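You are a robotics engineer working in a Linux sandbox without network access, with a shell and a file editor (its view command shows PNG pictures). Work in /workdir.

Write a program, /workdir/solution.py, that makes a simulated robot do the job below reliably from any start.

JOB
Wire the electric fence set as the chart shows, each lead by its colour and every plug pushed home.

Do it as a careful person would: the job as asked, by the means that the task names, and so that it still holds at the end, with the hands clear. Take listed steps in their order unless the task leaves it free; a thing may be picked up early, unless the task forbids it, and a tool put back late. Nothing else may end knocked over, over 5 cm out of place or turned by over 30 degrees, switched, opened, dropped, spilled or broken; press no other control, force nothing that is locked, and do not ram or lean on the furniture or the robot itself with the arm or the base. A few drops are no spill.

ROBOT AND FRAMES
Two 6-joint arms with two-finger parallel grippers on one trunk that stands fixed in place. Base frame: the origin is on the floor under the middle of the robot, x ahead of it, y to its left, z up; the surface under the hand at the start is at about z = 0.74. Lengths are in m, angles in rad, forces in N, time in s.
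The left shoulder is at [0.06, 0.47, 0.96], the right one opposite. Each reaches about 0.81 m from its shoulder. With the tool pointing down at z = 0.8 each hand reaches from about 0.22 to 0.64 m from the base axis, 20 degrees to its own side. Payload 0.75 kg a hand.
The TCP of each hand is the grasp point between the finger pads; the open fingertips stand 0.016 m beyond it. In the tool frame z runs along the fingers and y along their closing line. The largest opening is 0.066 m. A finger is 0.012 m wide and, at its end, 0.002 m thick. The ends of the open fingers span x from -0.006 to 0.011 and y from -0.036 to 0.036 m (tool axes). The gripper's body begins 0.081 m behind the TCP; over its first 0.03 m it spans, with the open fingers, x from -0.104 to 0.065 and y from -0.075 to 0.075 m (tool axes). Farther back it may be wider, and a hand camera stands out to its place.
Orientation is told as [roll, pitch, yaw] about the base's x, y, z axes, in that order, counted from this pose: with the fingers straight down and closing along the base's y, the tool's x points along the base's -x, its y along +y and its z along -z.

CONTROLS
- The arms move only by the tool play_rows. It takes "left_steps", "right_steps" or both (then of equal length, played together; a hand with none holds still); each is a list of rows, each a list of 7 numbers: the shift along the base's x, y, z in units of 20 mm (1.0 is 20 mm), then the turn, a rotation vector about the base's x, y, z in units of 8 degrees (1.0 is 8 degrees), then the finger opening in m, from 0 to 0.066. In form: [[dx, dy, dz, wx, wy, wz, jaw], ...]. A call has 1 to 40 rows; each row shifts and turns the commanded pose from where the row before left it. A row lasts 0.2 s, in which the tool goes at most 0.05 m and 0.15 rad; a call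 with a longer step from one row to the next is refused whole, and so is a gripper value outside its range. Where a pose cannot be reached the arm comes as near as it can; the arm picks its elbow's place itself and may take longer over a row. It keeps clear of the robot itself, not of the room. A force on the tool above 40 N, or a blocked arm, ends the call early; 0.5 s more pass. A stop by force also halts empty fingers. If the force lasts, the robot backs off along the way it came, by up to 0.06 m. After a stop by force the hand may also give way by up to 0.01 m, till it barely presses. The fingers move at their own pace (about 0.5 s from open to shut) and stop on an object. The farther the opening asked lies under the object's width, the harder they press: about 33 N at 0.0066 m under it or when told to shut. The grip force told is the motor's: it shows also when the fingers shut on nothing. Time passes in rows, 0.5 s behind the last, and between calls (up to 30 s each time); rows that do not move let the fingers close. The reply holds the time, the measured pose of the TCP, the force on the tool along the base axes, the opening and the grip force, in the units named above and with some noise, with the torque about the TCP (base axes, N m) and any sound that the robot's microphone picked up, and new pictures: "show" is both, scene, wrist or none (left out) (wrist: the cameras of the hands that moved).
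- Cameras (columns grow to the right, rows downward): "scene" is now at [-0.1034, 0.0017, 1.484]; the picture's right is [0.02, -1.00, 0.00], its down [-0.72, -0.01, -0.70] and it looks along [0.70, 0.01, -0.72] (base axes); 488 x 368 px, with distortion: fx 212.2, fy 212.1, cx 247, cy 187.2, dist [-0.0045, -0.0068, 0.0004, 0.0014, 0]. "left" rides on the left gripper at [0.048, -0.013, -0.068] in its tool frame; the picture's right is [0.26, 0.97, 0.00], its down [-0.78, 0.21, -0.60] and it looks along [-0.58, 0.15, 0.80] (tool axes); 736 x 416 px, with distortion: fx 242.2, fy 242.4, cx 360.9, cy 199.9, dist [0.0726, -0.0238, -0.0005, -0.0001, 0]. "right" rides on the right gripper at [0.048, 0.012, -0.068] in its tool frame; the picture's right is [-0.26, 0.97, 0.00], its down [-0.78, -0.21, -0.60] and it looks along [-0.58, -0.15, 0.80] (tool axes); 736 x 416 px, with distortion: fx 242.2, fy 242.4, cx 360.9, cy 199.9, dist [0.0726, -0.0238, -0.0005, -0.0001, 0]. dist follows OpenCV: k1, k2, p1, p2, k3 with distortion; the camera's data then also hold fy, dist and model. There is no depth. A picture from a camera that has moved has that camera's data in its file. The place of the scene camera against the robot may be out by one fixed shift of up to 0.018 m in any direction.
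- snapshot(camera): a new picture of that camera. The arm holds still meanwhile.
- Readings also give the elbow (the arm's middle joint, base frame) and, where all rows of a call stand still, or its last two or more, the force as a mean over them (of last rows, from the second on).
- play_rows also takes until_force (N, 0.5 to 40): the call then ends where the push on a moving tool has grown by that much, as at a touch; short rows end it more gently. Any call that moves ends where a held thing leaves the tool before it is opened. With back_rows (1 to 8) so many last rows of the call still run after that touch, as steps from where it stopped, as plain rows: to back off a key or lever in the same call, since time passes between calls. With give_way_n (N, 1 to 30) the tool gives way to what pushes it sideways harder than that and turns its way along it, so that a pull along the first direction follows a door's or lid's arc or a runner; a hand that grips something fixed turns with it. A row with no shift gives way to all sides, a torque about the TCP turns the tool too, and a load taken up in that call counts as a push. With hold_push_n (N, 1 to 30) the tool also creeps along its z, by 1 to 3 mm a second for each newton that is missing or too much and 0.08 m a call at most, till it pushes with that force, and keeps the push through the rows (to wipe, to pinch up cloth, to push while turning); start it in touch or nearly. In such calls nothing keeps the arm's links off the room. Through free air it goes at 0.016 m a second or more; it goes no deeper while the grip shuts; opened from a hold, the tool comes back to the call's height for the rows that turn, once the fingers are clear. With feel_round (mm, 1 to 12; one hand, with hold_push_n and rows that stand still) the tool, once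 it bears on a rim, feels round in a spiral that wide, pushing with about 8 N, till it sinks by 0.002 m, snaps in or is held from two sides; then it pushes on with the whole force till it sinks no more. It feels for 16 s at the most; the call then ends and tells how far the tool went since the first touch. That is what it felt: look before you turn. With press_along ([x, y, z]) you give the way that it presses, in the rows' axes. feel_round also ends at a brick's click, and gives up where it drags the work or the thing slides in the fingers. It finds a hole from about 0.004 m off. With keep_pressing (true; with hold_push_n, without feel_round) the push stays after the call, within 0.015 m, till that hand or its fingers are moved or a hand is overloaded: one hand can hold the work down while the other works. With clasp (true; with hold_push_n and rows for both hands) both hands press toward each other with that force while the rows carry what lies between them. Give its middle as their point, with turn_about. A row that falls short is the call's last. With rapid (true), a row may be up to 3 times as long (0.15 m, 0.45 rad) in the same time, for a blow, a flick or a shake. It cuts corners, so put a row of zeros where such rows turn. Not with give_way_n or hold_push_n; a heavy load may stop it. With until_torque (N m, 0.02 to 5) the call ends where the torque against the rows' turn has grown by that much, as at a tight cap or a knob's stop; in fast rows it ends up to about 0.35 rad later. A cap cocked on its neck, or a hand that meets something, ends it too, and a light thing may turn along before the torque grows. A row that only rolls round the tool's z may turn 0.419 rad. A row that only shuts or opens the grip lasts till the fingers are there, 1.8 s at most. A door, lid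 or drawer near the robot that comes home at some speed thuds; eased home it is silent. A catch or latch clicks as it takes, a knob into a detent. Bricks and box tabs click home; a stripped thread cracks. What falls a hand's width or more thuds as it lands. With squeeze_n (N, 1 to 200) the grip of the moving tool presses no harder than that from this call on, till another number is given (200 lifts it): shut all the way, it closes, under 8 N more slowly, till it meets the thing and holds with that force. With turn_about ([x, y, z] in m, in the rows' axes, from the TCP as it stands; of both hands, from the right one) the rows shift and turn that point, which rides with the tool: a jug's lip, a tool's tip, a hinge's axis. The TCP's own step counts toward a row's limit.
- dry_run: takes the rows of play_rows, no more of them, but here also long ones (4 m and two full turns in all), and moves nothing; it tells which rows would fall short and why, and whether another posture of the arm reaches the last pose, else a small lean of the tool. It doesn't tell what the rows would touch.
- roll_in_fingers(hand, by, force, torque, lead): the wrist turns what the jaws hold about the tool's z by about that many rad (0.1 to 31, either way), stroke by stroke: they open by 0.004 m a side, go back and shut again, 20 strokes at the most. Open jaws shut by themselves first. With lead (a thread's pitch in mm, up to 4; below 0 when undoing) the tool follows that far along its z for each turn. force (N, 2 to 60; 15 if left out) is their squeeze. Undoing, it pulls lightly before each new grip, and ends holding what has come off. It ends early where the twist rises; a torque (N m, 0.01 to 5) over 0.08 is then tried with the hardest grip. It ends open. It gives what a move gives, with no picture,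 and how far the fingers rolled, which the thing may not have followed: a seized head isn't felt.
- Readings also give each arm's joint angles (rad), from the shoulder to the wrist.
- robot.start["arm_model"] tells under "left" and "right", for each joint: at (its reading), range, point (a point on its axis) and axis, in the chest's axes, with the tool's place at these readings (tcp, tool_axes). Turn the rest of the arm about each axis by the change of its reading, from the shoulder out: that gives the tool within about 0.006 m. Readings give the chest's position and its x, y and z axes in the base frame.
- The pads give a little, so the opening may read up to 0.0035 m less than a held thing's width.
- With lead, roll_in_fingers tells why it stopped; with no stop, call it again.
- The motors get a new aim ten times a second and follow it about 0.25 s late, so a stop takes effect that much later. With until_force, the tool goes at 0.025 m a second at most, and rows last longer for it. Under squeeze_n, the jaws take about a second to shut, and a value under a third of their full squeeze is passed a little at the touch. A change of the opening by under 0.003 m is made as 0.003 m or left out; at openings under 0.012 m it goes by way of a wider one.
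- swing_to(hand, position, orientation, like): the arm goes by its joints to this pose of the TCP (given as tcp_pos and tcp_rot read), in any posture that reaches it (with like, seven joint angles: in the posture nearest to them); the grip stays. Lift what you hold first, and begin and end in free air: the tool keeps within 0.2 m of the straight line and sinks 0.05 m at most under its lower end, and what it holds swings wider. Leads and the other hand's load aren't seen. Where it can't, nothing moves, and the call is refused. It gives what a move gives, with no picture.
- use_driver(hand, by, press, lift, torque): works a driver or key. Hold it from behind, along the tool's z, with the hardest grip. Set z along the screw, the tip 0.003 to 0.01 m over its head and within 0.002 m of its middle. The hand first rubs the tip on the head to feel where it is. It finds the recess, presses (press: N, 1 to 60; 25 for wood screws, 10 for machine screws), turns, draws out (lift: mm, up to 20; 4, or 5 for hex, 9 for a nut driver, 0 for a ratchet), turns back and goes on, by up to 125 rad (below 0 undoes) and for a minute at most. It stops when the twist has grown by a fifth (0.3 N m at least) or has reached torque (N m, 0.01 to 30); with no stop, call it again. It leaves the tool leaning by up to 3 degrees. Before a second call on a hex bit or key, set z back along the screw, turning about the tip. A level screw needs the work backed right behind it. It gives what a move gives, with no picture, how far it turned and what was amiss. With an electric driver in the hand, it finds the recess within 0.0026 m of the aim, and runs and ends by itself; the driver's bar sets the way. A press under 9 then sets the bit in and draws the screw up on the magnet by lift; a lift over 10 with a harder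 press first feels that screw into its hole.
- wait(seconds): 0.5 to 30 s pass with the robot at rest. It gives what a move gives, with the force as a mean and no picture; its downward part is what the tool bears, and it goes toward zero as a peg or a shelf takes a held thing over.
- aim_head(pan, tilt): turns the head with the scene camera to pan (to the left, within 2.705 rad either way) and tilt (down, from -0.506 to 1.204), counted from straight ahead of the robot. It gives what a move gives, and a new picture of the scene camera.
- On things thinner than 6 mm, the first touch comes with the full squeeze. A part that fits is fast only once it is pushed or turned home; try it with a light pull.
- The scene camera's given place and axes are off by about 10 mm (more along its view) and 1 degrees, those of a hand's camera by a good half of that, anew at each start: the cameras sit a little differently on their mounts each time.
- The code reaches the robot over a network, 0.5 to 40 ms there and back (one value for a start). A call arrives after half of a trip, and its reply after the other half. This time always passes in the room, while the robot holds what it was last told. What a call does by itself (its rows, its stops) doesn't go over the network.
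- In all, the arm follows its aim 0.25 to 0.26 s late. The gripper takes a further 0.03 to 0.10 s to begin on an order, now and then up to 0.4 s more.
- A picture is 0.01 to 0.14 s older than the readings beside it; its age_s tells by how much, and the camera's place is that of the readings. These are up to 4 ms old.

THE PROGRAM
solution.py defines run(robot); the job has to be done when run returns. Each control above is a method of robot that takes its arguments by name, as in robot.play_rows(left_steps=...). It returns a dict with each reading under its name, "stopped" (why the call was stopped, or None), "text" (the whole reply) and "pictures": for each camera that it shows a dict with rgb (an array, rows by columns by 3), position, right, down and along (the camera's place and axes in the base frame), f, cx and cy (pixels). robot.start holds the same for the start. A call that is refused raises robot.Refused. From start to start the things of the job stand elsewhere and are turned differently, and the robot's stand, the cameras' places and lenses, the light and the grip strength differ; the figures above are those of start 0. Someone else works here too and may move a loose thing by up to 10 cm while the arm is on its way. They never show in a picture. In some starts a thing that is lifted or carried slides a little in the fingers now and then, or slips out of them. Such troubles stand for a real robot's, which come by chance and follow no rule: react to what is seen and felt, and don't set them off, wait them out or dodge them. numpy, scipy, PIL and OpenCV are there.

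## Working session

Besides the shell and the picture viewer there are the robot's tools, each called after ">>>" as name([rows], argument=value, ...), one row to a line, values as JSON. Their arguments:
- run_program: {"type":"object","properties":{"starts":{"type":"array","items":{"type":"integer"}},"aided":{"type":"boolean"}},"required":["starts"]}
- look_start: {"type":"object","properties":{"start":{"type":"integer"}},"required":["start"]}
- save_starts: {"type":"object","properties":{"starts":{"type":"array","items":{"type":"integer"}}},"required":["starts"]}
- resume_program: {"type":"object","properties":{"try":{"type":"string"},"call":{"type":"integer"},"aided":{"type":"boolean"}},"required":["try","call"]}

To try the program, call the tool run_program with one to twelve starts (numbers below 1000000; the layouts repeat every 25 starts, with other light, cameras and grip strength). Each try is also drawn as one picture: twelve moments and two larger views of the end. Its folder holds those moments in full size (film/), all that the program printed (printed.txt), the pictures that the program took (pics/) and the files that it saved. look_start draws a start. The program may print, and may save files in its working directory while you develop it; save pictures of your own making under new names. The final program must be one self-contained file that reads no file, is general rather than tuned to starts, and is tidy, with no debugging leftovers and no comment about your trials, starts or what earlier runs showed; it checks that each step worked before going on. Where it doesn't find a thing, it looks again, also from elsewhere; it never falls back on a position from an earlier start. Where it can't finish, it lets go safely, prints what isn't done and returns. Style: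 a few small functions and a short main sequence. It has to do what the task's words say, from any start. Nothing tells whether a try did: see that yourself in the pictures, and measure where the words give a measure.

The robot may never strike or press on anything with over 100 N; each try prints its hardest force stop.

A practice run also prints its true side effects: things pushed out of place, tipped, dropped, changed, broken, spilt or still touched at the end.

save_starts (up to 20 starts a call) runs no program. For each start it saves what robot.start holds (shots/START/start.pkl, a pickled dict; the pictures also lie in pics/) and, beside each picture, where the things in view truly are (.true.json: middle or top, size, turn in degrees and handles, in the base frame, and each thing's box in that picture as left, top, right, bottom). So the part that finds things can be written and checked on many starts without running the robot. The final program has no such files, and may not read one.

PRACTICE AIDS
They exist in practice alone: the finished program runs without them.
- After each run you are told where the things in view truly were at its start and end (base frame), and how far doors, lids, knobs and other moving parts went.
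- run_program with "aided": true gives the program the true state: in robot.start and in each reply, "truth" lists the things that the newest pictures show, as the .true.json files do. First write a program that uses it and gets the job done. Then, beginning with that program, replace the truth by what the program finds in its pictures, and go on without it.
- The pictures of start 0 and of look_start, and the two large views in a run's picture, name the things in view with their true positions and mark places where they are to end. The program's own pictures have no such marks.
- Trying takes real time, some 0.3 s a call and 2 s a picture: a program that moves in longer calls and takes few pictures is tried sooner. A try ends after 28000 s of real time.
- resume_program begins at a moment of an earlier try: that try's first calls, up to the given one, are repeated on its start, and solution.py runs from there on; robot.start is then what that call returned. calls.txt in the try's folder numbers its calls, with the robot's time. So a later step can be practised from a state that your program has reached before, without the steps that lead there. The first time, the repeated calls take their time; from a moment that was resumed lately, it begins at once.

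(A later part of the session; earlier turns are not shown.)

```bash
cd /workdir; sed -n 1,520p dev/core.py
```

```text
"""Wires the electric fence set: each lead's two plugs go into the sockets that the chart names."""
import contextlib
import itertools

import cv2
import numpy as np
from scipy.optimize import minimize
from scipy.spatial.transform import Rotation

# The sockets from left to right, with their places along the row of devices.
SOCKETS = {"panel OUT": 0.370, "battery CHARGE": 0.240, "battery LOAD": 0.170, "energizer POWER": 0.060,
           "energizer GROUND": 0.0, "energizer FENCE": -0.060, "arrester IN": -0.165, "arrester OUT": -0.225,
           "tester FENCE": -0.330, "tester GROUND": -0.390}
CHART = {"yellow": ("panel OUT", "battery CHARGE"), "black": ("battery LOAD", "energizer POWER"),
         "red": ("energizer FENCE", "arrester IN"), "blue": ("arrester OUT", "tester FENCE"),
         "green": ("energizer GROUND", "tester GROUND")}
PLUG_Z, SOCKET_Z = 0.746, 0.792
BODY, PINS = 0.028, {"yellow": 0.010, "black": 0.010, "red": 0.014, "blue": 0.014, "green": 0.014}
WOOD = np.array([200.0, 165.0, 115.0])
DOWN = np.diag([-1.0, 1.0, -1.0, 1.0])
JOINTS = [0, 1, 3, 4, 5, 6]
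OPEN, NARROW, SNUG, HELD, SHUT = 0.066, 0.026, 0.022, 0.012, 0.002
# A finger's outline near its end, in the tool frame, y counted outward from its pad.
FINGER = np.array([[-0.0104, 0, -0.034], [-0.0017, 0, 0.016], [0.009, 0, 0.016], [0.018, 0.025, -0.034]])
ROW = np.array([0.02] * 3 + [np.radians(8)] * 3)
TRAVEL_Z = 0.875
GRIP_Z = 0.013
TIME_LIMIT = 8000
# For each joint: its limits, how far it sags and sticks behind its aim (rad), and its stiffness (N m per rad).
LOWEST, HIGHEST = np.array([-0.8, -1.5, 0.4, -3.0, 0.1, -3.02]), np.array([2.2, 1.2, 2.9, 3.0, 2.17, 3.02])
SAG, FRICTION = np.array([0, -16, -7, 0, 0, 0]) / 1000, np.array([2.7, 12, 7.5, 4.5, 3.5, 3.5]) / 1000
STIFFNESS, WAIST_TORQUE = np.array([43, 265, 227, 78, 37, 10.4]), 4.7
SWAY = np.array([[0, 0, 0], [0, 1.5, 2], [0, 1.5, -2], [0, -1.5, 2], [0, -1.5, -2], [0, 0, 0]])


class Trouble(Exception):
    """A step did not work."""


# ---------------------------------------------------------------- geometry

def pose(shift=(0, 0, 0), turn=(0, 0, 0)):
    matrix = np.eye(4)
    matrix[:3, :3] = cv2.Rodrigues(np.array(turn, float))[0]
    matrix[:3, 3] = shift
    return matrix


HOVER = pose([-0.018, 0, -0.059])


def carry(frame, points):
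    return points @ frame[:3, :3].T + frame[:3, 3]


def gap(start, end):
    """The shift and the turn that lead from one pose to another."""
    return np.r_[end[:3, 3] - start[:3, 3], Rotation.from_matrix(end[:3, :3] @ start[:3, :3].T).as_rotvec()]


def distance(start, end):
    return np.linalg.norm(end[:3, 3] - start[:3, 3])


def leaning(tilt, roll=0.0):
    """The tool's orientation with its fingers tilted forward, then rolled about the forward axis."""
    return pose(turn=[np.radians(roll), 0, 0]) @ pose(turn=[0, -np.radians(tilt), 0]) @ DOWN


def plane(xs, ys, zs):
    return np.stack(np.meshgrid(xs, ys, zs, indexing="ij"), -1).squeeze()


class View:
    """A picture and the pose of its camera."""

    def __init__(self, picture):
        self.rgb = picture["rgb"]
        self.focal = np.array([picture["f"], picture["fy"]])
        self.centre = np.array([picture["cx"], picture["cy"]])
        self.dist = picture["dist"]
        axes = np.transpose([picture["right"], picture["down"], picture["along"]])
        self.camera = pose(picture["position"], Rotation.from_matrix(axes).as_rotvec())

    def project(self, points, camera=None):
        camera = self.camera if camera is None else camera
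        local = (points - camera[:3, 3]) @ camera[:3, :3]
        depth = np.maximum(local[..., 2], np.hypot(local[..., 0], local[..., 1]) / 2 + 1e-9)
        a, b = local[..., 0] / depth, local[..., 1] / depth
        k1, k2, p1, p2, k3 = self.dist
        r = a * a + b * b
        gain = 1 + r * (k1 + r * (k2 + r * k3))
        bent = [a * gain + 2 * p1 * a * b + p2 * (r + 2 * a * a), b * gain + 2 * p2 * a * b + p1 * (r + 2 * b * b)]
        return np.stack(bent, -1) * self.focal + self.centre

    def sample(self, image, points):
        return cv2.remap(image, self.project(points).astype("f4"), None, cv2.INTER_LINEAR)


# ---------------------------------------------------------------- seeing

def peaks(score, least, spacing):
    return np.argwhere((score > least) & (score == cv2.dilate(score, np.ones((spacing, spacing)))))


def fit_outline(score, outlines, start, steps, doubt=1):
    """Moves convex outlines, given in pixels by outlines(x), till they cover the most score.

    Returns x and by how much the score inside stands out from that around them (2 at best)."""
    corners = np.concatenate(outlines(start))
    size = np.clip(np.ptp(corners, axis=0), 0, 400).astype(int) + 80
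    low = corners.min(0).astype(int) - 40
    patch = cv2.resize(cv2.warpAffine(score, np.c_[np.eye(2), -low], size.tolist()), None, fx=3, fy=3)

    def cover(z):
        mask = np.zeros(patch.shape, np.uint8)
        for points in outlines(start + z * steps):
            cv2.fillConvexPoly(mask, cv2.convexHull((((points - low) * 3 + 1) * 16).astype("i4")), 1, shift=4)
        return mask

    def loss(z):
        mask = cover(z)
        return doubt * z @ z - cv2.mean(patch, mask)[0] * cv2.countNonZero(mask) / 9

    z = np.zeros(len(start))
    for stride in (1.0, -0.4):
        simplex = z + stride * np.eye(len(z) + 1, len(z), -1)
        z = minimize(loss, z, method="Nelder-Mead", options=dict(initial_simplex=simplex, xatol=0.02, fatol=1)).x
    mask = cover(z)
    away = cv2.distanceTransform(1 - mask, cv2.DIST_L2, 3) / np.sqrt(mask.sum() + 1)
    halo = ((away > 0.05) & (away < 0.22)).astype(np.uint8)
    return start + z * steps, cv2.mean(patch, mask)[0] - cv2.mean(patch, halo)[0]


def finger_shadow(views):
    """Positive where all the pictures are dark, as they are on the fingers."""
    red = np.max([view.rgb[..., 0] for view in views], 0).astype("f4")
    return np.clip((0.62 * np.percentile(red, 85) - red) / 30, -1, 1).astype("f4")


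def fit_mount(view, mount, shadow):
    """Shifts the camera's place on the gripper till the open fingertips are where the pictures show them."""
    fingers = [(FINGER + [0, OPEN / 2, 0]) * [1, side, 1] for side in (1, -1)]
    for reach in (70, 45):
        window = np.zeros_like(shadow)
        for finger in fingers:
            cv2.circle(window, view.project(finger[1:3].mean(0), mount).astype(int), reach, 1, -1)
        shift, _ = fit_outline(shadow * window, lambda x: [view.project(f, pose(x) @ mount) for f in fingers],
                               np.zeros(3), 0.006)
        mount = pose(shift) @ mount
    return mount


def find_rings(view, board, scales):
    """The pixels at which the bright ring of a socket shows."""
    step = 0.0006
    x, y, z = carry(np.linalg.inv(board), view.camera[:3, 3])
    away = np.hypot(x, z)
    face = carry(board, plane(0, y + np.arange(-1.5 * away, 1.5 * away, step), np.arange(-0.07, 0.07, step)))
    grey = view.sample(np.sqrt(view.rgb.mean(2) + 5), face)
    best = np.zeros_like(grey)
    for scale, size in itertools.product(scales, (0.00275, 0.00375)):
        radius = np.hypot(*np.mgrid[-22:23, -22:23]) * step / scale
        disc = (radius < 0.0085) / np.sum(radius < 0.0085)
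        ring = np.exp(-0.5 * ((radius - size) / np.hypot(0.0005, 0.85 * away / view.focal[0] / scale)) ** 2)
        ring -= np.sum(ring * disc)
        mean = cv2.filter2D(grey, -1, disc)
        spread = np.sqrt(np.abs(cv2.filter2D(grey * grey, -1, disc) - mean * mean) + 0.01)
        match = cv2.filter2D(grey, -1, ring * disc) / spread / np.sqrt(np.sum(ring * ring * disc))
        best = np.maximum(best, match * (spread < 0.2 * mean))
    rings = []
    for i, j in peaks(best[2:-2, 2:-2], 0.78, 15):
        weight = np.maximum(best[i:i + 5, j:j + 5] - 0.75 * best[i + 2, j + 2], 0)
        rings.append(view.project(np.tensordot(weight / weight.sum(), face[i:i + 5, j:j + 5], 2)))
    return rings


def colour_score(view, colour):
    """From 1 where a pixel has the colour to -1 where it has not, judged against the table's wood."""
    some = view.rgb.reshape(-1, 3)[::23].astype(float)
    wood = some[(some[:, 0] > 1.3 * some[:, 2]) & (some[:, 0] > 1.05 * some[:, 1]) & (some[:, 0] > 110)]
    wood = np.median(wood, 0) if len(wood) > 200 else WOOD
    r, g, b = cv2.split(cv2.GaussianBlur(((view.rgb + 5.0) / (wood + 5)).astype("f4"), (0, 0), 0.6))
    redder, bluer = np.log(r / g), np.log(b / g)
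    margins = {"yellow": [-bluer - 2 * redder - 0.3, 2 * (redder + 0.38), g - 0.3],
               "black": [1.5 * (0.52 - r + 0.25 * bluer), 0.4 - abs(redder + 0.1), 0.55 - abs(bluer - 0.22),
                         np.maximum(bluer - redder - 0.08, 3 * (0.25 - r)).clip(-0.07)],
               "red": [redder - 0.35],
               "blue": [bluer - 0.68, -redder - 0.25],
               "green": [-redder - 0.42, 0.3 - bluer],
               "grey": [np.maximum(np.maximum(bluer, -redder) - 0.27, 1.5 * (0.42 - r))]}
    return np.clip(np.min(margins[colour], 0) / 0.15, -1, 1)


def without_cords(score):
    """The score less all that is as thin as the cord of a held plug."""
    return cv2.morphologyEx(score, cv2.MORPH_OPEN, cv2.getStructuringElement(cv2.MORPH_ELLIPSE, (17, 17)))


def plug_parts():
    """The corners of a plug's body and of its sleeve, about the body's middle; x runs toward the pin."""
    signs = np.array(list(itertools.product((-1, 1), repeat=3)))
    body = [signs * ([BODY / 2, 0.0063, 0.0063] - 0.0018 * (1 - keep)) for keep in np.eye(3)]
    circle = np.c_[np.zeros(8), np.cos(np.arange(8) * np.pi / 4), np.sin(np.arange(8) * np.pi / 4)]
    sleeve = [circle * radius - [BODY / 2 + back, 0, 0] for back, radius in ((0, 0.0042), (0.011, 0.003))]
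    return np.concatenate(body), np.concatenate(sleeve)


def fit_plug(view, score, guess, steps, doubt=1):
    """The plug's pose near a guess, and how well it stands out; steps tells how free each shift and turn is."""
    parts, free = plug_parts(), np.eye(6)[np.flatnonzero(steps)]

    def place(x):
        return guess @ pose(*np.split(x @ free, 2))

    x, contrast = fit_outline(score, lambda x: [view.project(carry(place(x), part)) for part in parts],
                              np.zeros(len(free)), free @ steps, doubt)
    return place(x), contrast


def find_plugs(view, colour, board, shadow, least=1.1):
    """The poses of the plugs of a colour that lie on the table in plain view, the clearest first."""
    plain = (cv2.dilate(shadow, np.ones((5, 5))) < 0).astype("f4")
    score = colour_score(view, colour) * plain
    table = carry(board, plane(np.arange(-0.36, -0.018, 0.001), np.arange(-0.56, 0.56, 0.001), PLUG_Z - SOCKET_Z))
    flat = view.sample(score + 1, table) - 1
    thick = cv2.blur(flat, (9, 9)) + 0.5 * cv2.blur(flat, (19, 19)) - 0.5 * np.maximum(cv2.blur(flat, (61, 61)), -0.4)
    spine = plane(np.arange(-0.02, 0.021, 0.002), [-0.002, 0.002], 0)
    tail = plane(np.arange(-0.04, -0.029, 0.002), np.arange(-0.008, 0.009, 0.001), -0.001)
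    found = []
    spots = sorted(map(tuple, peaks(thick, 0.8, 21)), key=lambda spot: -thick[spot])
    for spot in distinct([pose(table[spot]) for spot in spots[:400]])[:6]:
        frames = [spot @ pose(turn=[0, 0, yaw]) for yaw in np.arange(12) * np.pi / 12]
        along = max(frames, key=lambda frame: view.sample(score, carry(frame, spine)).sum())
        guesses = [along @ pose(turn=[0, 0, yaw]) @ pose([ahead, 0, 0]) for yaw in (0, np.pi) for ahead in (0, 0.006)]
        fits = [fit_plug(view, score, guess, [0.004, 0.003, 0, 0, 0, 0.2]) for guess in guesses]
        plug, contrast = max(fits, key=lambda fit: fit[1] + 0.2 * view.sample(score, carry(fit[0], tail)).max(1).mean())
        in_front = (np.linalg.inv(board) @ plug)[0, 3] < -0.015
        if contrast > least and in_front and view.sample(plain, carry(plug, spine * 1.4)).mean() > 0.9:
            found.append((contrast, plug))
    return distinct([plug for _, plug in sorted(found, key=lambda fit: -fit[0])])


def follow_cord(view, colour, plug, shadow):
    """Poses along a plug's cord, first those that are clear of other cords and far from the devices."""
    scores = {name: colour_score(view, name) * (shadow < 0) for name in CHART}
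    own, others = scores.pop(colour) + 1, np.max(list(scores.values()), 0).clip(0)
    ahead = plane(np.arange(-0.02, -0.001, 0.002), [-0.0005, 0.0005], 0)
    around = plane(np.arange(-0.02, 0.021, 0.001), np.arange(-0.016, 0.017, 0.001), 0)
    spot, spots = plug @ pose([-0.024, 0, -0.004]), []
    for _ in range(8):
        turns = [spot @ pose(turn=[0, 0, turn]) for turn in np.radians(sorted(range(-40, 41, 4), key=abs))]
        spot = max(turns, key=lambda turn: view.sample(own, carry(turn, ahead)).sum()) @ pose([-0.01, 0, 0])
        if view.sample(own, carry(spot, ahead + [0.011, 0, 0])).mean() > 1.2:
            spots.append(spot)
    return sorted(spots, key=lambda spot: view.sample(others, carry(spot, around)).mean() + spot[0, 3])


def distinct(plugs):
    return [plug for n, plug in enumerate(plugs) if all(distance(plug, other) > 0.013 for other in plugs[:n])]


def locate_board(view):
    """Roughly where the energizer's middle socket is, from the green and the yellow box in the scene picture."""
    xs, ys = np.arange(0.35, 0.8, 0.004), np.arange(-0.7, 0.5, 0.004)
    points = plane(xs, ys, 0.81)
    green, yellow = [view.sample(colour_score(view, colour) + 1, points) for colour in ("green", "yellow")]
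    green, yellow = cv2.blur(green, (47, 25)), np.roll(cv2.blur(yellow, (31, 23)), 90, 1)
    both = cv2.GaussianBlur(green * yellow, (0, 0), 3)
    return points[np.unravel_index(both.argmax(), both.shape)][:2] - [0.06, 0] if both.max() > 0.3 else None


# ---------------------------------------------------------------- the arms

class Arm:
    """One arm. Its poses are true ones: the readings, mended by the errors that the pictures have shown."""

    def __init__(self, robot, side):
        model, chest = robot.start["arm_model"][side], np.array(robot.start["chest position"])
        self.robot, self.side, self.sign = robot, side, 1 if side == "left" else -1
        self.zero, self.axes = np.array(model["at"])[JOINTS], np.array(model["axis"])[JOINTS]
        self.pivots = np.array(model["point"])[JOINTS] + chest
        self.rest = pose(model["tcp"] + chest, Rotation.from_matrix(np.transpose(model["tool_axes"])).as_rotvec())
        self.read(robot.start)
        self.command, self.jaw, self.error, self.heard = self.rest, OPEN, np.zeros(15), ""
        self.sag, self.friction, self.shadows = SAG.copy(), FRICTION.copy(), {}
        self.told_mount = np.linalg.inv(self.chain(self.q)[0]) @ View(robot.start["pictures"][side]).camera
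        self.mount = self.told_mount

    def read(self, reply):
        self.q = np.array(reply[self.side + "_joint angles"])[JOINTS]
        self.width, self.time = reply[self.side + "_width"], reply["time"]

    def call(self, control, **arguments):
        try:
            reply = getattr(self.robot, control)(**arguments)
        except self.robot.Refused as refusal:
            raise Trouble(refusal) from None
        self.read(reply)
        self.heard += str(reply.get("heard", ""))
        return reply

    def chain(self, q):
        """The tool's pose and its Jacobian by the arm's model."""
        frame, axes, pivots = np.eye(4), [], []
        for axis, pivot, angle in zip(self.axes, self.pivots, q - self.zero):
            axes.append(frame[:3, :3] @ axis)
            pivots.append(carry(frame, pivot))
            frame = frame @ pose(pivot, axis * angle) @ pose(-pivot)
        frame = frame @ self.rest
        return frame, np.r_[np.cross(axes, frame[:3, 3] - pivots).T, np.transpose(axes)]

    def tool(self, q=None, error=None):
        q, error = self.q if q is None else q, self.error if error is None else error
        return pose(error[6:9]) @ self.chain(q + error[:6])[0] @ pose(error[9:12], error[12:])

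    def look(self):
        """A new picture with its camera's true pose; the told pose is finer than the joint readings."""
        view = View(self.robot.snapshot(camera=self.side)["pictures"][self.side])
        frame, jacobian = self.chain(self.q)
        miss = gap(frame, view.camera @ np.linalg.inv(self.told_mount))
        view.q = self.q + np.linalg.solve(jacobian.T @ jacobian + 1e-4 * np.eye(6), jacobian.T @ miss)
        view.camera = self.tool(view.q) @ self.mount
        return view

    def solve(self, target, spare=0.0):
        """The joint angles for a pose, or None where they come too near their limits."""
        x, y, _ = carry(target, np.array([0, 0, -0.2])) - self.pivots[0]
        q = np.array([-self.sign * np.arctan2(y, x), 0.5, 1.4, 0, 1.0, 0])
        q[5] = self.sign * gap(self.tool(q), target)[5]
        for _ in range(40):
            miss, jacobian = gap(self.tool(q), target), self.chain(q + self.error[:6])[1]
            step = np.linalg.solve(jacobian.T @ jacobian + 1e-5 * np.eye(6), jacobian.T @ miss)
            q += step / max(1, 2 * np.abs(step).max())
            if q[4] + self.error[4] < 0:
                q[3:] = q[3] + np.pi, -q[4] - 2 * self.error[4], q[5] + np.pi
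            if np.abs(miss).max() < 2e-5:
                q = (q + np.pi) % (2 * np.pi) - np.pi
                return q if np.all((q > LOWEST + spare) & (q < HIGHEST - spare)) else None
        return None

    def reaches(self, *targets):
        return all(self.solve(target, 0.04) is not None for target in targets)

    def goal(self, target):
        q = self.solve(target)
        if q is None:
            raise Trouble("a pose is out of reach")
        return q

    def path(self, goal, stride):
        """Joint angles that take the fingers straight to a goal while the wrist turns evenly."""
        start, end = self.tool()[:3, 3], self.tool(goal)[:3, 3]
        count = int(max(np.linalg.norm(end - start) / stride, np.abs(goal - self.q).sum() / 0.13)) + 1
        way = np.linspace(self.q, goal, count + 1)
        for q, point in zip(way, np.linspace(start, end, count + 1)):
            for _ in range(3):
                q[:3] += np.linalg.solve(self.chain(q)[1][:3, :3], point - self.tool(q)[:3, 3])
        return way

    def play(self, aims):
        frames, rows = [self.command] + [self.chain(aim)[0] for aim in aims], []
        for shift in itertools.starmap(gap, zip(frames, frames[1:])):
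            parts = int(max(np.linalg.norm(shift[:3]) / 0.048, np.linalg.norm(shift[3:]) / 0.145)) + 1
            rows += [[*(shift / parts / ROW).tolist(), self.jaw]] * parts
        for first in range(0, len(rows), 40):
            reply = self.call("play_rows", **{self.side + "_steps": rows[first:first + 40]})
            if reply["stopped"] or "out of reach" in reply["text"]:
                self.command = self.chain(self.q + SAG)[0]
                raise Trouble(reply["stopped"] or "a pose is out of reach")
        self.command = frames[-1]

    def go(self, goal, stride, load=None):
        """Goes to joint angles, aiming past the joints' sag and friction.

        In free air it learns these; in touch it takes a load to add to the aims."""
        way = self.path(goal, stride)
        heading = np.sign(np.diff(way, axis=0)) * (np.ptp(way, axis=0) > 0.001)
        aims = way[1:] + self.sag + heading * self.friction
        if load is not None:
            return self.play(aims + load)
        self.play([*aims, aims[-1], goal + self.sag])
        miss = np.clip(goal - self.q, -0.012, 0.012) * np.abs(heading[-1])
        self.sag += 0.4 * miss
        self.friction = np.clip(self.friction + 0.1 * heading[-1] * miss, 0.4 * FRICTION, 1.2 * FRICTION)

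    def move(self, target, stride=0.03, load=None):
        self.go(self.goal(target), stride, load)

    def haul(self, target):
        """Carries a plug in short stages, so that a cord that has caught is felt before it is strained."""
        way = self.path(self.goal(target), 0.012)
        for q in [*way[3:-1:3], way[-1]]:
            self.go(q, 0.015)
            if distance(self.tool(), self.tool(q)) > 0.011:
                raise Trouble("a cord holds the hand back")

    def hop(self, target):
        """Goes to a pose, by way of a safe height unless it is near."""
        step = self.haul if self.jaw == 0 else self.move
        if distance(self.tool(), target) > 0.04:
            for frame in (self.tool(), target):
                raised = pose([0, 0, TRAVEL_Z - frame[2, 3]]) @ frame
                if frame[2, 3] < TRAVEL_Z - 0.015 and self.solve(raised) is not None:
                    step(raised)
        step(target)

    def load(self, point, force):
        """The load for a push at a point. What the waist cannot give comes from pressing outward from it."""
        jacobian = self.chain(self.q)[1]
        levers = jacobian[:3].T + np.cross(jacobian[3:].T, point - self.tool()[:3, 3])
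        excess = levers[0] @ force - np.clip(levers[0] @ force, -WAIST_TORQUE, WAIST_TORQUE)
        return levers @ (force - [0, excess / levers[0, 1], 0]) / STIFFNESS

    def sway(self, target, point, force):
        """Stands in a pose and pushes at a point. The push sways, so that neither the joints nor the work stick."""
        aim, aims = self.goal(target) + self.sag, []
        for last, sway in zip(SWAY, SWAY[1:]):
            heading = np.sign(self.load(point, (sway - last) * [0, 0.3, 1]))
            aims += [aim + self.load(point, force + sway) + heading * self.friction] * 2
        self.play(aims)

    def grip(self, jaw):
        """Eases off any push, then moves the fingers."""
        aim = self.q + self.sag
        with contextlib.suppress(Trouble):
            self.play([aim])
        self.jaw = jaw
        self.play([aim] * 3)

    def is_parked(self):
        return distance(self.tool(), pose([0.33, 0.47 * self.sign, 1.0])) < 0.05

    def park(self):
        """Takes the hand up and to its own side."""
        place = [0.33, 0.47 * self.sign, 1.0]
        if not self.is_parked():
            if self.tool()[2, 3] < 0.94:
                self.hop(pose([0.33, np.clip(self.tool()[1, 3] * self.sign, 0.1, 0.47) * self.sign, 0.96]) @ DOWN)
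            self.call("swing_to", hand=self.side, position=place, orientation=[0, 0, 0])
            self.command = pose(place) @ DOWN


class Board:
    """The pose of the row of devices and both arms' errors, filtered from the sockets that the hands see."""

    def __init__(self, arms, place):
        spread = np.r_[0.02, 0.005, 0.005, [0.045] * 3, [0.003] * 3, [0.002] * 3, [0.008] * 3]
        self.arms, self.state = arms, np.r_[place, 0, np.zeros(30)]
        self.plugs, self.started, self.wired = {colour: [] for colour in CHART}, set(), set()
        self.cover = np.diag(np.r_[0.035, 0.015, 0.01, spread, spread] ** 2)

    def frame(self, state=None):
        x, y, yaw = (self.state if state is None else state)[:3]
        return pose([x, y, SOCKET_Z], [0, 0, yaw])

    def socket(self, name):
        return self.frame() @ pose([0, SOCKETS[name], 0])

    def local(self, frame):
        """A pose's place before and along the row, and its heading."""
        return gap(np.eye(4), np.linalg.inv(self.frame()) @ frame)[[0, 1, 5]]

    def lying(self, x, y, yaw=0.0):
        return self.frame() @ pose([x, y, PLUG_Z - SOCKET_Z], [0, 0, yaw])

    def moved(self, colour, plug, *place):
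        """Notes that a plug has left its place on the table, for another one if that is given."""
        self.plugs[colour] = [*place, *(other for other in self.plugs[colour] if other is not plug)]

    def is_clear(self, tool):
        """Whether the gripper keeps off the devices, and off the plugs in them, in this pose."""
        row, wired = np.arange(-0.46, 0.46, 0.008), [SOCKETS[name] for name in self.wired]
        walls = [(0.06, row, 0.1), (0, row, 0.07), (-0.015, row, -0.04), (-0.022, wired, 0.006), (-0.036, wired, 0.004)]
        solid = np.concatenate([plane(x, ys, np.linspace(-0.05, top, 12)).reshape(-1, 3) for x, ys, top in walls])
        x, y, z = carry(np.linalg.inv(tool) @ self.frame(), solid).T
        fingers = (z < 0.02) & (abs(x - 0.003) < 0.016 - 0.37 * z) & (abs(y) < 0.023 - 0.37 * z)
        rail = (z < -0.066) & (abs(x) < 0.036) & (abs(y) < 0.081)
        housing = (z < -0.075) & (abs(x + 0.02) < 0.09) & (abs(y) < 0.042)
        return not np.any(fingers | rail | housing)

    def span(self, arm):
        first = 3 + 15 * self.arms.index(arm)
        return slice(first, first + 15)

    def predict(self, arm, view):
        """The sockets' pixels in a view, and how they change with the state."""
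        def pixels(state):
            camera = arm.tool(view.q, state[self.span(arm)]) @ arm.mount
            return view.project(carry(self.frame(state), plane(0, list(SOCKETS.values()), 0)), camera)
        now = pixels(self.state)
        return now, np.stack([(pixels(self.state + step) - now) * 1e5 for step in np.eye(33) * 1e-5], -1)

    def update(self, arm, views, scales=(1.0,)):
        """Takes in the rings that the views show; returns the names of their sockets."""
        for view in views:
            view.camera = arm.tool(view.q) @ arm.mount
        rings = [(n, ring) for n, view in enumerate(views) for ring in find_rings(view, self.frame(), scales)]
        joints = np.arange(6) + self.span(arm).start
        self.cover[joints, joints] += 0.001 ** 2
        before, gain, slope = self.state, np.zeros((33, 0)), np.zeros((0, 33))
        for slack in (0.05, 0.01, 0.0):
            pixels, slopes = zip(*[self.predict(arm, view) for view in views])

            def surprise(pairs):
                slope = np.reshape([slopes[n][k] for n, k, _ in pairs], (-1, 33))
                miss = np.ravel([ring - pixels[n][k] for n, k, ring in pairs])
                noise = np.eye(len(miss)) * (0.4 + slack * np.abs(miss).max(initial=0)) ** 2
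                return miss + slope @ (self.state - before), slope, slope @ self.cover @ slope.T + noise

            def cost(pairs):
                miss, _, spread = surprise(pairs)
                return miss @ np.linalg.solve(spread, miss) + np.linalg.slogdet(spread)[1] - 22 * len(pairs)

            guesses = [[]]
            for n, ring in rings:
                near = np.flatnonzero(np.linalg.norm(pixels[n] - ring, axis=1) < 140)
                guesses = sorted(guesses + [guess + [(n, k, ring)] for guess in guesses for k in near], key=cost)[:20]
            miss, slope, spread = surprise(guesses[0])
            gain = self.cover @ slope.T @ np.linalg.inv(spread)
```

```bash
cd /workdir; sed -n 520,1003p dev/core.py
```

```text
            gain = self.cover @ slope.T @ np.linalg.inv(spread)
            self.state = before + gain @ miss
        self.cover = self.cover - gain @ slope @ self.cover
        for each in self.arms:
            each.error = self.state[self.span(each)]
        for view in views:
            view.camera = arm.tool(view.q) @ arm.mount
        return [list(SOCKETS)[k] for _, k, _ in guesses[0]]


# ---------------------------------------------------------------- finding

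def take_turn(arm, board):
    for other in board.arms:
        if other is not arm:
            other.park()


def nearest_arm(board, along):
    """Gives the turn to the arm on whose side a place along the row is."""
    arm = max(board.arms, key=lambda arm: arm.sign * (along + board.state[1]) + 0.1 * (not arm.is_parked()))
    take_turn(arm, board)
    return arm


def lookout(arm, board, back, along, height, tilt, yaw=0):
    """Takes the hand to a place in front of the devices, or to one near it, and takes a picture."""
    for outward, steeper in itertools.product((0, 0.05, -0.05, 0.1), (0, 10, -10)):
        target = board.frame() @ pose([-back, along + outward * arm.sign, height - SOCKET_Z], [0, 0, np.radians(yaw)])
        target = target @ leaning(tilt - steeper)
        if arm.reaches(target):
            arm.hop(target)
            return arm.look()
    raise Trouble("no place to look from")


def survey(arm, board):
    """Learns where the arm's fingers show in its camera and where the sockets are; notes the plugs that it sees."""
    def tour(jaw, *places):
        arm.jaw = jaw
        views = [lookout(arm, board, back, along * arm.sign, height, tilt, yaw * arm.sign)
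                 for back, along, height, tilt, yaw in places]
        arm.shadows[jaw] = finger_shadow(views)
        return views

    take_turn(arm, board)
    wide = tour(OPEN, (0.17, 0.3, 0.91, 0, 0), (0.15, 0.3, 0.88, 25, 0), (0.15, 0.18, 0.88, 20, 0),
                (0.15, 0.06, 0.88, 25, 0))
    arm.mount = fit_mount(wide[0], arm.mount, arm.shadows[OPEN])
    if len(board.update(arm, wide, (0.75, 0.87, 1, 1.15, 1.33))) < 5:
        raise Trouble("the sockets were not found")
    tour(HELD, (0.17, 0.06, 0.865, 0, 0), (0.17, 0.12, 0.865, 0, 0))
    narrow = tour(NARROW, (0.08, 0.06, 0.865, 20, 40), (0.16, 0.18, 0.9, 0, 0), (0.08, 0.3, 0.865, 20, -45))
    board.update(arm, narrow)
    for view, colour in itertools.product(wide + narrow, CHART):
        shadow = arm.shadows[OPEN if view in wide else NARROW]
        board.plugs[colour] = distinct(board.plugs[colour] + find_plugs(view, colour, board.frame(), shadow))


def search(board, colour, names, yaw, least):
    """Looks over the table, first where it last saw them, till it has seen a loose plug for each named socket."""
    hints = [board.local(plug)[:2] for plug in board.plugs[colour]]
    middle = np.mean(hints or [[-0.1, SOCKETS[names[0]]]], 0)
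    grid = sorted(itertools.product((-0.07, -0.17), np.arange(-0.48, 0.5, 0.12)),
                  key=lambda place: np.linalg.norm(place - middle))
    plugs = []
    for x, y in hints + grid[:10]:
        if len(plugs) < len(names) and all(distance(plug, board.lying(x, y)) > 0.02 for plug in plugs):
            with contextlib.suppress(Trouble):
                arm = nearest_arm(board, y)
                view = lookout(arm, board, 0.03 - x, y, 0.91, 15, yaw)
                board.update(arm, [view])
                plugs = distinct(plugs + find_plugs(view, colour, board.frame(), arm.shadows[NARROW], least))
    if not plugs:
        raise Trouble("no loose plug was found")
    board.plugs[colour] = plugs
    return plugs


# ---------------------------------------------------------------- choosing

def can_grip(arm, board, tool):
    """Whether the arm gets to a grip, clear of the devices and with its forearm off the trunk."""
    return board.is_clear(tool) and arm.reaches(tool, tool @ HOVER) and arm.goal(tool)[2] < 2.6


def approach(arm, socket, grip):
    """The socket's pose, rolled so that the arm reaches it with a well bent elbow; None if there is none."""
    choices = []
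    for roll in np.radians([0, 15, -15, 30, -30]):
        rolled = socket @ pose(turn=[roll, 0, 0])
        if arm.reaches(*[rolled @ pose([x, 0, 0]) @ grip for x in (-0.01, -0.095)]):
            elbow = arm.goal(rolled @ pose([-BODY / 2, 0, 0]) @ grip)[2]
            if elbow > 0.95:
                choices.append((min(elbow, 1.25) - 0.2 * abs(roll), rolled))
    return max(choices, key=lambda choice: choice[0])[1] if choices else None


def pairings(board, plugs, names):
    """The pairs of a plug and a socket, first those that leave the lead's other plug lying free and at rest."""
    def cost(pair):
        start, end = board.local(pair[0])[1], SOCKETS[pair[1]]
        total = abs(end - start)
        for other in [board.local(plug)[1] for plug in plugs[:2] if plug is not pair[0]]:
            total += 2 * max(0, 0.08 - np.sign(start - other) * (end - other))
            total += 0.3 * sum(abs(SOCKETS[name] - other) for name in names if name != pair[1])
        return total

    return sorted(itertools.product(plugs[:len(names)], names), key=cost)


def direct_grip(arm, board, plug, name, along):
    """A grip that takes a plug from where it lies into a socket, or None."""
    for tilt in (30, 35, 25):
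        grip = pose([along, 0, GRIP_Z]) @ leaning(tilt)
        if can_grip(arm, board, plug @ grip) and approach(arm, board.socket(name), grip) is not None:
            return grip
    return None


def choose(board, plugs, names, along):
    """A plug and its socket, with an arm and a grip that take it straight there if there are such."""
    pairs = pairings(board, plugs, names)
    for plug, name in pairs[:2]:
        for arm in sorted(board.arms, key=lambda arm: -arm.sign * board.socket(name)[1, 3]):
            grip = direct_grip(arm, board, plug, name, along)
            if grip is not None:
                return plug, name, arm, grip
    return *pairs[0], None, None


def detour(board, plug, name):
    """An arm, a grip and a place with which an awkward plug can be laid better for its socket."""
    _, y, yaw = board.local(plug)
    others = [other for plugs in board.plugs.values() for other in plugs if other is not plug]
    places = [board.lying(-0.1, SOCKETS[name] + rest * (y - SOCKETS[name]), left * yaw)
              for left, rest in itertools.product((0, 0.4, 0.7), (0.2, 0.4, 0.6, 0.8))]
    places.sort(key=lambda place: any(distance(place, other) < 0.04 for other in others))
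    grips = itertools.product((0, 25, -25, 40, -40), (-0.006, -0.018), (0, 20, -20), (0, 180), (15, 30, 0))
    for (skew, along, roll, turn, tilt), arm in itertools.product(grips, board.arms):
        grip = pose([along, 0, GRIP_Z + 0.002 * bool(roll)], [0, 0, np.radians(turn + skew)]) @ leaning(tilt, roll)
        if can_grip(arm, board, plug @ grip):
            for place in places:
                if can_grip(arm, board, place @ grip):
                    return arm, grip, place
    raise Trouble("the plug lies out of reach")


# ---------------------------------------------------------------- handling

def hover(arm, board, colour, plug, grip):
    """Takes the open hand over a plug; returns the plug's pose as seen from there."""
    take_turn(arm, board)
    for _ in range(4):
        expected = plug
        arm.hop(plug @ grip @ HOVER)
        seen = find_plugs(arm.look(), colour, board.frame(), arm.shadows[NARROW])
        plug = min(seen, key=lambda each: distance(each, expected), default=None)
        if plug is None or distance(plug, expected) > 0.03 or abs(gap(plug, expected)[5]) > 0.8:
            raise Trouble("the plug is not where it was")
        if distance(plug, expected) < 0.008 and abs(gap(plug, expected)[5]) < 0.15:
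            break
    return plug


def pick_up(arm, tool, lift=0.035):
    """Comes down with shut fingers, opens them just over the plug to sweep other cords aside, and takes it."""
    arm.jaw = SHUT
    for height in (0.03, 0.018, 0.016, 0.015):
        arm.move(pose([0, 0, height]) @ tool, 0.015)
        if height < 0.02 and abs((np.linalg.inv(tool) @ arm.tool())[1, 3]) < 0.0012:
            break
    grasp(arm, tool)
    arm.haul(pose([0, 0, lift]) @ tool)


def grasp(arm, tool):
    arm.grip(SNUG)
    arm.move(tool, 0.005, load=0)
    if arm.tool()[2, 3] - tool[2, 3] > 0.005:
        raise Trouble("something is in the way of the fingers")
    arm.grip(0.0)
    if not is_holding(arm):
        arm.grip(SNUG)
        raise Trouble("the fingers did not close on the plug")


def is_holding(arm):
    return arm.jaw == 0 and 0.0015 < arm.width < 0.018


def let_go(arm):
    arm.grip(NARROW)
    arm.move(pose([-0.012, 0, 0.045]) @ arm.tool(), 0.015)


def recover(arm, board):
    """After a step that failed: lowers what the hand holds to the table and opens the hand."""
    with contextlib.suppress(Trouble):
        if is_holding(arm):
            tool = pose([min(0, -0.08 - board.local(arm.tool())[0]), 0, 0]) @ arm.tool()
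            arm.move(tool, 0.015)
            arm.move(pose([0, 0, PLUG_Z + GRIP_Z + 0.004 - tool[2, 3]]) @ tool, 0.015)
    with contextlib.suppress(Trouble):
        if arm.jaw != NARROW:
            let_go(arm)


def measure_hold(arm, board, colour, name, grip):
    """The tool's pose from the held plug, by two pictures of the plug against the table."""
    views = [lookout(arm, board, 0.125, SOCKETS[name] + side, 0.832, 5) for side in (0.015, -0.015)]
    scores = [np.maximum(colour_score(view, colour), cv2.erode(colour_score(view, "grey"), None)) for view in views]
    score = without_cords(np.maximum(np.minimum(*scores), np.sign(arm.shadows[HELD]))) * (arm.shadows[HELD] < 0)
    tool = arm.tool(views[1].q)
    plug = expected = tool @ np.linalg.inv(grip)
    for _ in range(2):
        plug, contrast = fit_plug(views[1], score, plug, [0.003, 0.0007, 0.0015, 0, 0.12, 0], 15)
    if np.linalg.norm(gap(plug, expected)[3:]) < 0.12:
        plug, contrast = fit_plug(views[1], score, expected, [0.003, 0.0007, 0.0015, 0, 0.03, 0], 15)
    if contrast < 0.5 or not is_holding(arm):
        raise Trouble("the plug is not square in the fingers")
    return np.linalg.inv(plug) @ tool


def is_sound(grip):
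    """Whether a grip is firm and lets the pin go in before the fingers meet the device."""
    return -0.012 < grip[0, 3] < 0.003 and grip[2, 3] < 0.017 and 23 < np.degrees(np.arcsin(grip[0, 2])) < 43


# ---------------------------------------------------------------- plugging in
# Here a hold is the tool's pose from the tip of the plug's pin.

def tip_at(arm, socket, hold):
    return (np.linalg.inv(socket) @ arm.tool() @ np.linalg.inv(hold))[:3, 3]


def press(arm, spot, hold, force):
    """Presses on along a socket's axis from the depth at which the pin is; returns where its tip is then."""
    deep = tip_at(arm, spot, hold)[0] + 0.002 * np.sign(force)
    with contextlib.suppress(Trouble):
        arm.move(spot @ pose([deep, 0, 0]) @ hold, 0.001, arm.load(spot[:3, 3], force * spot[:3, 0]))
    return tip_at(arm, spot, hold)


def wiggle(arm, spot, hold, force):
    """Presses at the depth at which the pin is, swaying; returns where its tip is then."""
    with contextlib.suppress(Trouble):
        arm.sway(spot @ pose([tip_at(arm, spot, hold)[0], 0, 0]) @ hold, spot[:3, 3], force * spot[:3, 0])
    return tip_at(arm, spot, hold)


def set_on(arm, spot, hold):
    """Lines the pin up with a spot of the face and sets it on it."""
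    for deep in (-0.012, -0.008, -0.006, -0.005, -0.004):
        arm.move(spot @ pose([deep, 0, 0]) @ hold, 0.015)
        if deep > -0.01 and np.linalg.norm(tip_at(arm, spot, hold)[1:]) < 0.001:
            break
    arm.move(spot @ pose([0.0005, 0, 0]) @ hold, 0.003, load=0)


def feel_hold(arm, socket, hold):
    """Mends the hold by a touch below the socket; the pictures leave it unsure along their line of sight."""
    spot = socket @ pose([0, 0, -0.011])
    set_on(arm, spot, hold)
    depths = [press(arm, spot, hold, 2)[0] for _ in range(2)]
    while len(depths) < 5 and depths[-1] - depths[-2] > 0.001:
        depths.append(press(arm, spot, hold, 2)[0])
    sight = [-0.02, 0, 0] - (hold @ arm.mount)[:3, 3]
    return pose(np.r_[depths[-1], 0.6 * depths[-1] * sight[1:] / sight[0]]) @ hold


def start_pin(arm, spot, hold):
    """Tries the pin at a spot and lets the socket's funnel guide it; returns the bore's pose, or None."""
    set_on(arm, spot, hold)
    for force, least in ((4, -0.005), (6, 0.0008), (7, 0.0012), (8, 0.0015), (9, 0.0035)):
        tip = wiggle(arm, spot, hold, force)
        if tip[0] > 0.0035 and np.linalg.norm(tip[1:]) > 0.006:
            raise Trouble("the plug has turned in the fingers")
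        if tip[0] > 0.0035:
            return spot @ pose(tip * [0, 1, 1])
        if tip[0] < least:
            break
        if tip[0] > 0.001:
            spot = spot @ pose(tip * [0, 0.6, 0.6])
    return None


def push_home(arm, bore, hold, pin, strongest, rock=0):
    """Pushes a started plug harder and harder, rocking it by some degrees; tells whether it snapped home."""
    tip = tip_at(arm, bore, hold)
    rocks = itertools.cycle(np.radians(rock) * np.array([[0, 0, 0], [0, -1, 0], [0, 0, 1], [0, 0, -1], [0, 1, 0]]))
    for force, turn in zip(range(6, strongest + 1, 2), rocks):
        if "snap" not in arm.heard and tip[0] < pin + 0.003 and is_holding(arm):
            press(arm, bore @ pose(tip * [0, 1, 1], turn), hold, force)
            tip = tip_at(arm, bore, hold)
    press(arm, bore @ pose(tip * [0, 1, 1]), hold, 0)
    return "snap" in arm.heard


def seat(arm, bore, hold, pin, deep):
    """Grips a started plug afresh, more fully, and pushes it home. One that will not go is drawn out."""
    hold = pose([-BODY / 2 - pin - 0.006, 0, 0.009] - hold[:3, 3]) @ hold
    for strongest, rock in ((18, 0), (22, 2), (26, 1.5)):
        grasp(arm, bore @ pose([np.clip(deep, 0.004, pin - 0.004), 0, 0]) @ hold)
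        if push_home(arm, bore, hold, pin, strongest, rock):
            return True
        deep = tip_at(arm, bore, hold)[0]
    for force in range(2, 16, 2):
        if tip_at(arm, bore, hold)[0] > 0:
            press(arm, bore, hold, -force)
    return False


def plug_in(arm, board, colour, name, grip):
    """Takes the held plug to a socket and pushes it home; tells whether that worked."""
    pin, socket = PINS[colour], approach(arm, board.socket(name), grip)
    if socket is None:
        return False
    roll, hold = np.linalg.inv(board.socket(name)) @ socket, pose([-BODY / 2 - pin, 0, 0]) @ grip
    for side in (0.03, -0.03):
        place = board.socket(name) @ pose([-0.018, side, 0.045]) @ roll @ hold
        if arm.reaches(place):
            arm.haul(place)
            board.update(arm, [arm.look()])
    socket = board.socket(name) @ pose([0, 0, 0.0012]) @ roll
    arm.haul(socket @ pose([-0.018, 0, 0]) @ hold)
    hold, arm.heard = feel_hold(arm, socket, hold), ""
    board.started.add(name)
    for sideways, up in ((0, 0), (0, -3), (0, 3), (3, 0), (-3, 0)):
        bore = start_pin(arm, socket @ pose([0, sideways / 1000, up / 1000]), hold)
        if bore is not None:
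            strongest = 14 if hold[0, 3] + BODY / 2 + pin < -0.001 else 8
            if push_home(arm, bore, hold, pin, strongest) or seat(arm, bore, hold, pin, tip_at(arm, bore, hold)[0]):
                return True
            break
    arm.haul(socket @ pose([-0.02, 0, 0]) @ hold)
    board.started.remove(name)
    return False


# ---------------------------------------------------------------- the job

def deliver(arm, board, colour, name, plug, grip):
    """Takes a plug into its socket. Where that fails, it sets the plug back and mends its grip."""
    tool = hover(arm, board, colour, plug, grip) @ grip
    pick_up(arm, tool)
    for _ in range(3):
        held = measure_hold(arm, board, colour, name, grip)
        if is_sound(held) and plug_in(arm, board, colour, name, held):
            board.wired.add(name)
            board.moved(colour, plug)
            return let_go(arm)
        arm.hop(pose([0, 0, 0.002]) @ tool)
        lying = tool @ np.linalg.inv(held)
        grip = direct_grip(arm, board, lying, name, -0.006)
        if grip is None:
            break
        tool = lying @ grip
        tool[2, 3] = max(tool[2, 3], PLUG_Z + GRIP_Z)
        grasp(arm, tool)
    raise Trouble("the plug would not go in")


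def finish(board, colour, name):
    """Goes back to a socket where a plug may have been left part way in, and pushes that home."""
    arm, grip = nearest_arm(board, SOCKETS[name]), pose([-0.006, 0, 0.009]) @ leaning(30)
    board.started.remove(name)
    if name not in board.update(arm, [lookout(arm, board, 0.07, SOCKETS[name], 0.9, 20)]):
        bore, hold = approach(arm, board.socket(name), grip), pose([-BODY / 2 - PINS[colour], 0, 0]) @ grip
        if bore is None:
            raise Trouble("the socket is out of reach")
        for height in (0.045, 0.02):
            arm.move(bore @ pose([0.004, 0, height]) @ hold, 0.015)
        arm.heard = ""
        board.started.add(name)
        if not seat(arm, bore, hold, PINS[colour], 0.004):
            raise Trouble("the plug would not go home")
        board.wired.add(name)
        let_go(arm)


def lay_better(board, colour, name, plug):
    arm, grip, place = detour(board, plug, name)
    pick_up(arm, hover(arm, board, colour, plug, grip) @ grip)
    board.moved(colour, plug, place)
    arm.hop(pose([0, 0, 0.004]) @ place @ grip)
    let_go(arm)


def tug(board, colour, plug, lap):
    """Draws a plug out from under other things by a free stretch of its cord, another one in each lap."""
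    x, y, _ = board.local(plug @ pose([-0.06, 0, 0]))
    arm = nearest_arm(board, y)
    spots = follow_cord(lookout(arm, board, 0.02 - x, y, 0.91, 0), colour, plug, arm.shadows[NARROW])
    swerve = pose(turn=[0, 0, (0, 0.9, -0.9)[lap % 3]])
    for length, spot, turn in itertools.product((0.075, 0.045), np.roll(spots, -3 * lap, 0), (0, np.pi)):
        tool, back = spot @ pose([0, 0, 0.014], [0, 0, turn]) @ DOWN, board.local(spot)[0]
        way = carry(swerve, gap(plug, spot)[:3]) * length / distance(plug, spot)
        way = pose([np.clip(back + way[0], -0.22, -0.08) - back, way[1], 0])
        if can_grip(arm, board, tool) and can_grip(arm, board, way @ tool):
            arm.hop(tool @ HOVER)
            pick_up(arm, tool, 0.01)
            board.moved(colour, plug, way @ plug)
            arm.haul(pose([0, 0, 0.01]) @ way @ tool)
            return let_go(arm)
    raise Trouble("no free stretch of the cord is in reach")


def advance(board, colour, names, attempt):
    """Tries to get a plug of a lead into one of the named sockets.

    Attempts go in laps of three, each a little different: two take the plug, the third only frees it."""
    lap, step = divmod(attempt, 3)
    if step < 2 and board.started.intersection(names):
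        return finish(board, colour, min(board.started.intersection(names)))
    for _ in range(3):
        plugs = search(board, colour, names, (0, 25, -25)[lap * step % 3], 0.85 if lap and step == 2 else 1.1)
        if lap > 1:
            plugs = [plugs[lap % len(plugs)]]
        plug, name, arm, grip = choose(board, plugs, names, (-0.006, -0.009, -0.006, -0.006, -0.003)[attempt % 5])
        if step == 2:
            return tug(board, colour, plug, lap)
        if grip is not None:
            return deliver(arm, board, colour, name, plug, grip)
        lay_better(board, colour, name, plug)


def wire(board, colour):
    """Puts the plugs of a lead into their sockets."""
    attempt = 0
    while attempt < 15 and max(arm.time for arm in board.arms) < TIME_LIMIT:
        names = [name for name in CHART[colour] if name not in board.wired]
        if not names:
            break
        try:
            advance(board, colour, names, attempt)
        except Trouble as trouble:
            print(f"{colour} lead: {trouble}")
            for arm in board.arms:
                recover(arm, board)
        attempt = attempt + 1 if board.wired.isdisjoint(names) else 0


def inspect(board):
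    """Looks along the row: a socket whose ring shows has lost its plug."""
    for along in (-0.36, -0.2, -0.03, 0.11, 0.3):
        with contextlib.suppress(Trouble):
            arm = nearest_arm(board, along)
            board.wired -= set(board.update(arm, [lookout(arm, board, 0.07, along, 0.9, 20)]))


def withdraw(arms):
    for arm in arms * 2:
        with contextlib.suppress(Trouble):
            arm.park()


def find_board(robot, arms):
    """Finds the row of devices with the head's camera and surveys it with both hands' cameras."""
    for pan, tilt in ((0.0, 0.85), (-0.25, 0.7), (0.1, 1.0)):
        withdraw(arms)
        place = locate_board(View(robot.aim_head(pan=pan, tilt=tilt)["pictures"]["scene"]))
        with contextlib.suppress(Trouble):
            if place is not None:
                board = Board(arms, place)
                for arm in arms[::-1]:
                    survey(arm, board)
                return board
    return None


def run(robot):
    arms = [Arm(robot, "left"), Arm(robot, "right")]
    board = find_board(robot, arms)
    wired = board.wired if board else set()
    for _ in range(2):
        if board and len(wired) < len(SOCKETS):
            for colour in CHART:
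                wire(board, colour)
            inspect(board)
    withdraw(arms)
    for colour, names in CHART.items():
        for name in set(names) - wired:
            print(f"Not done: the {colour} lead is not in {name}.")
```

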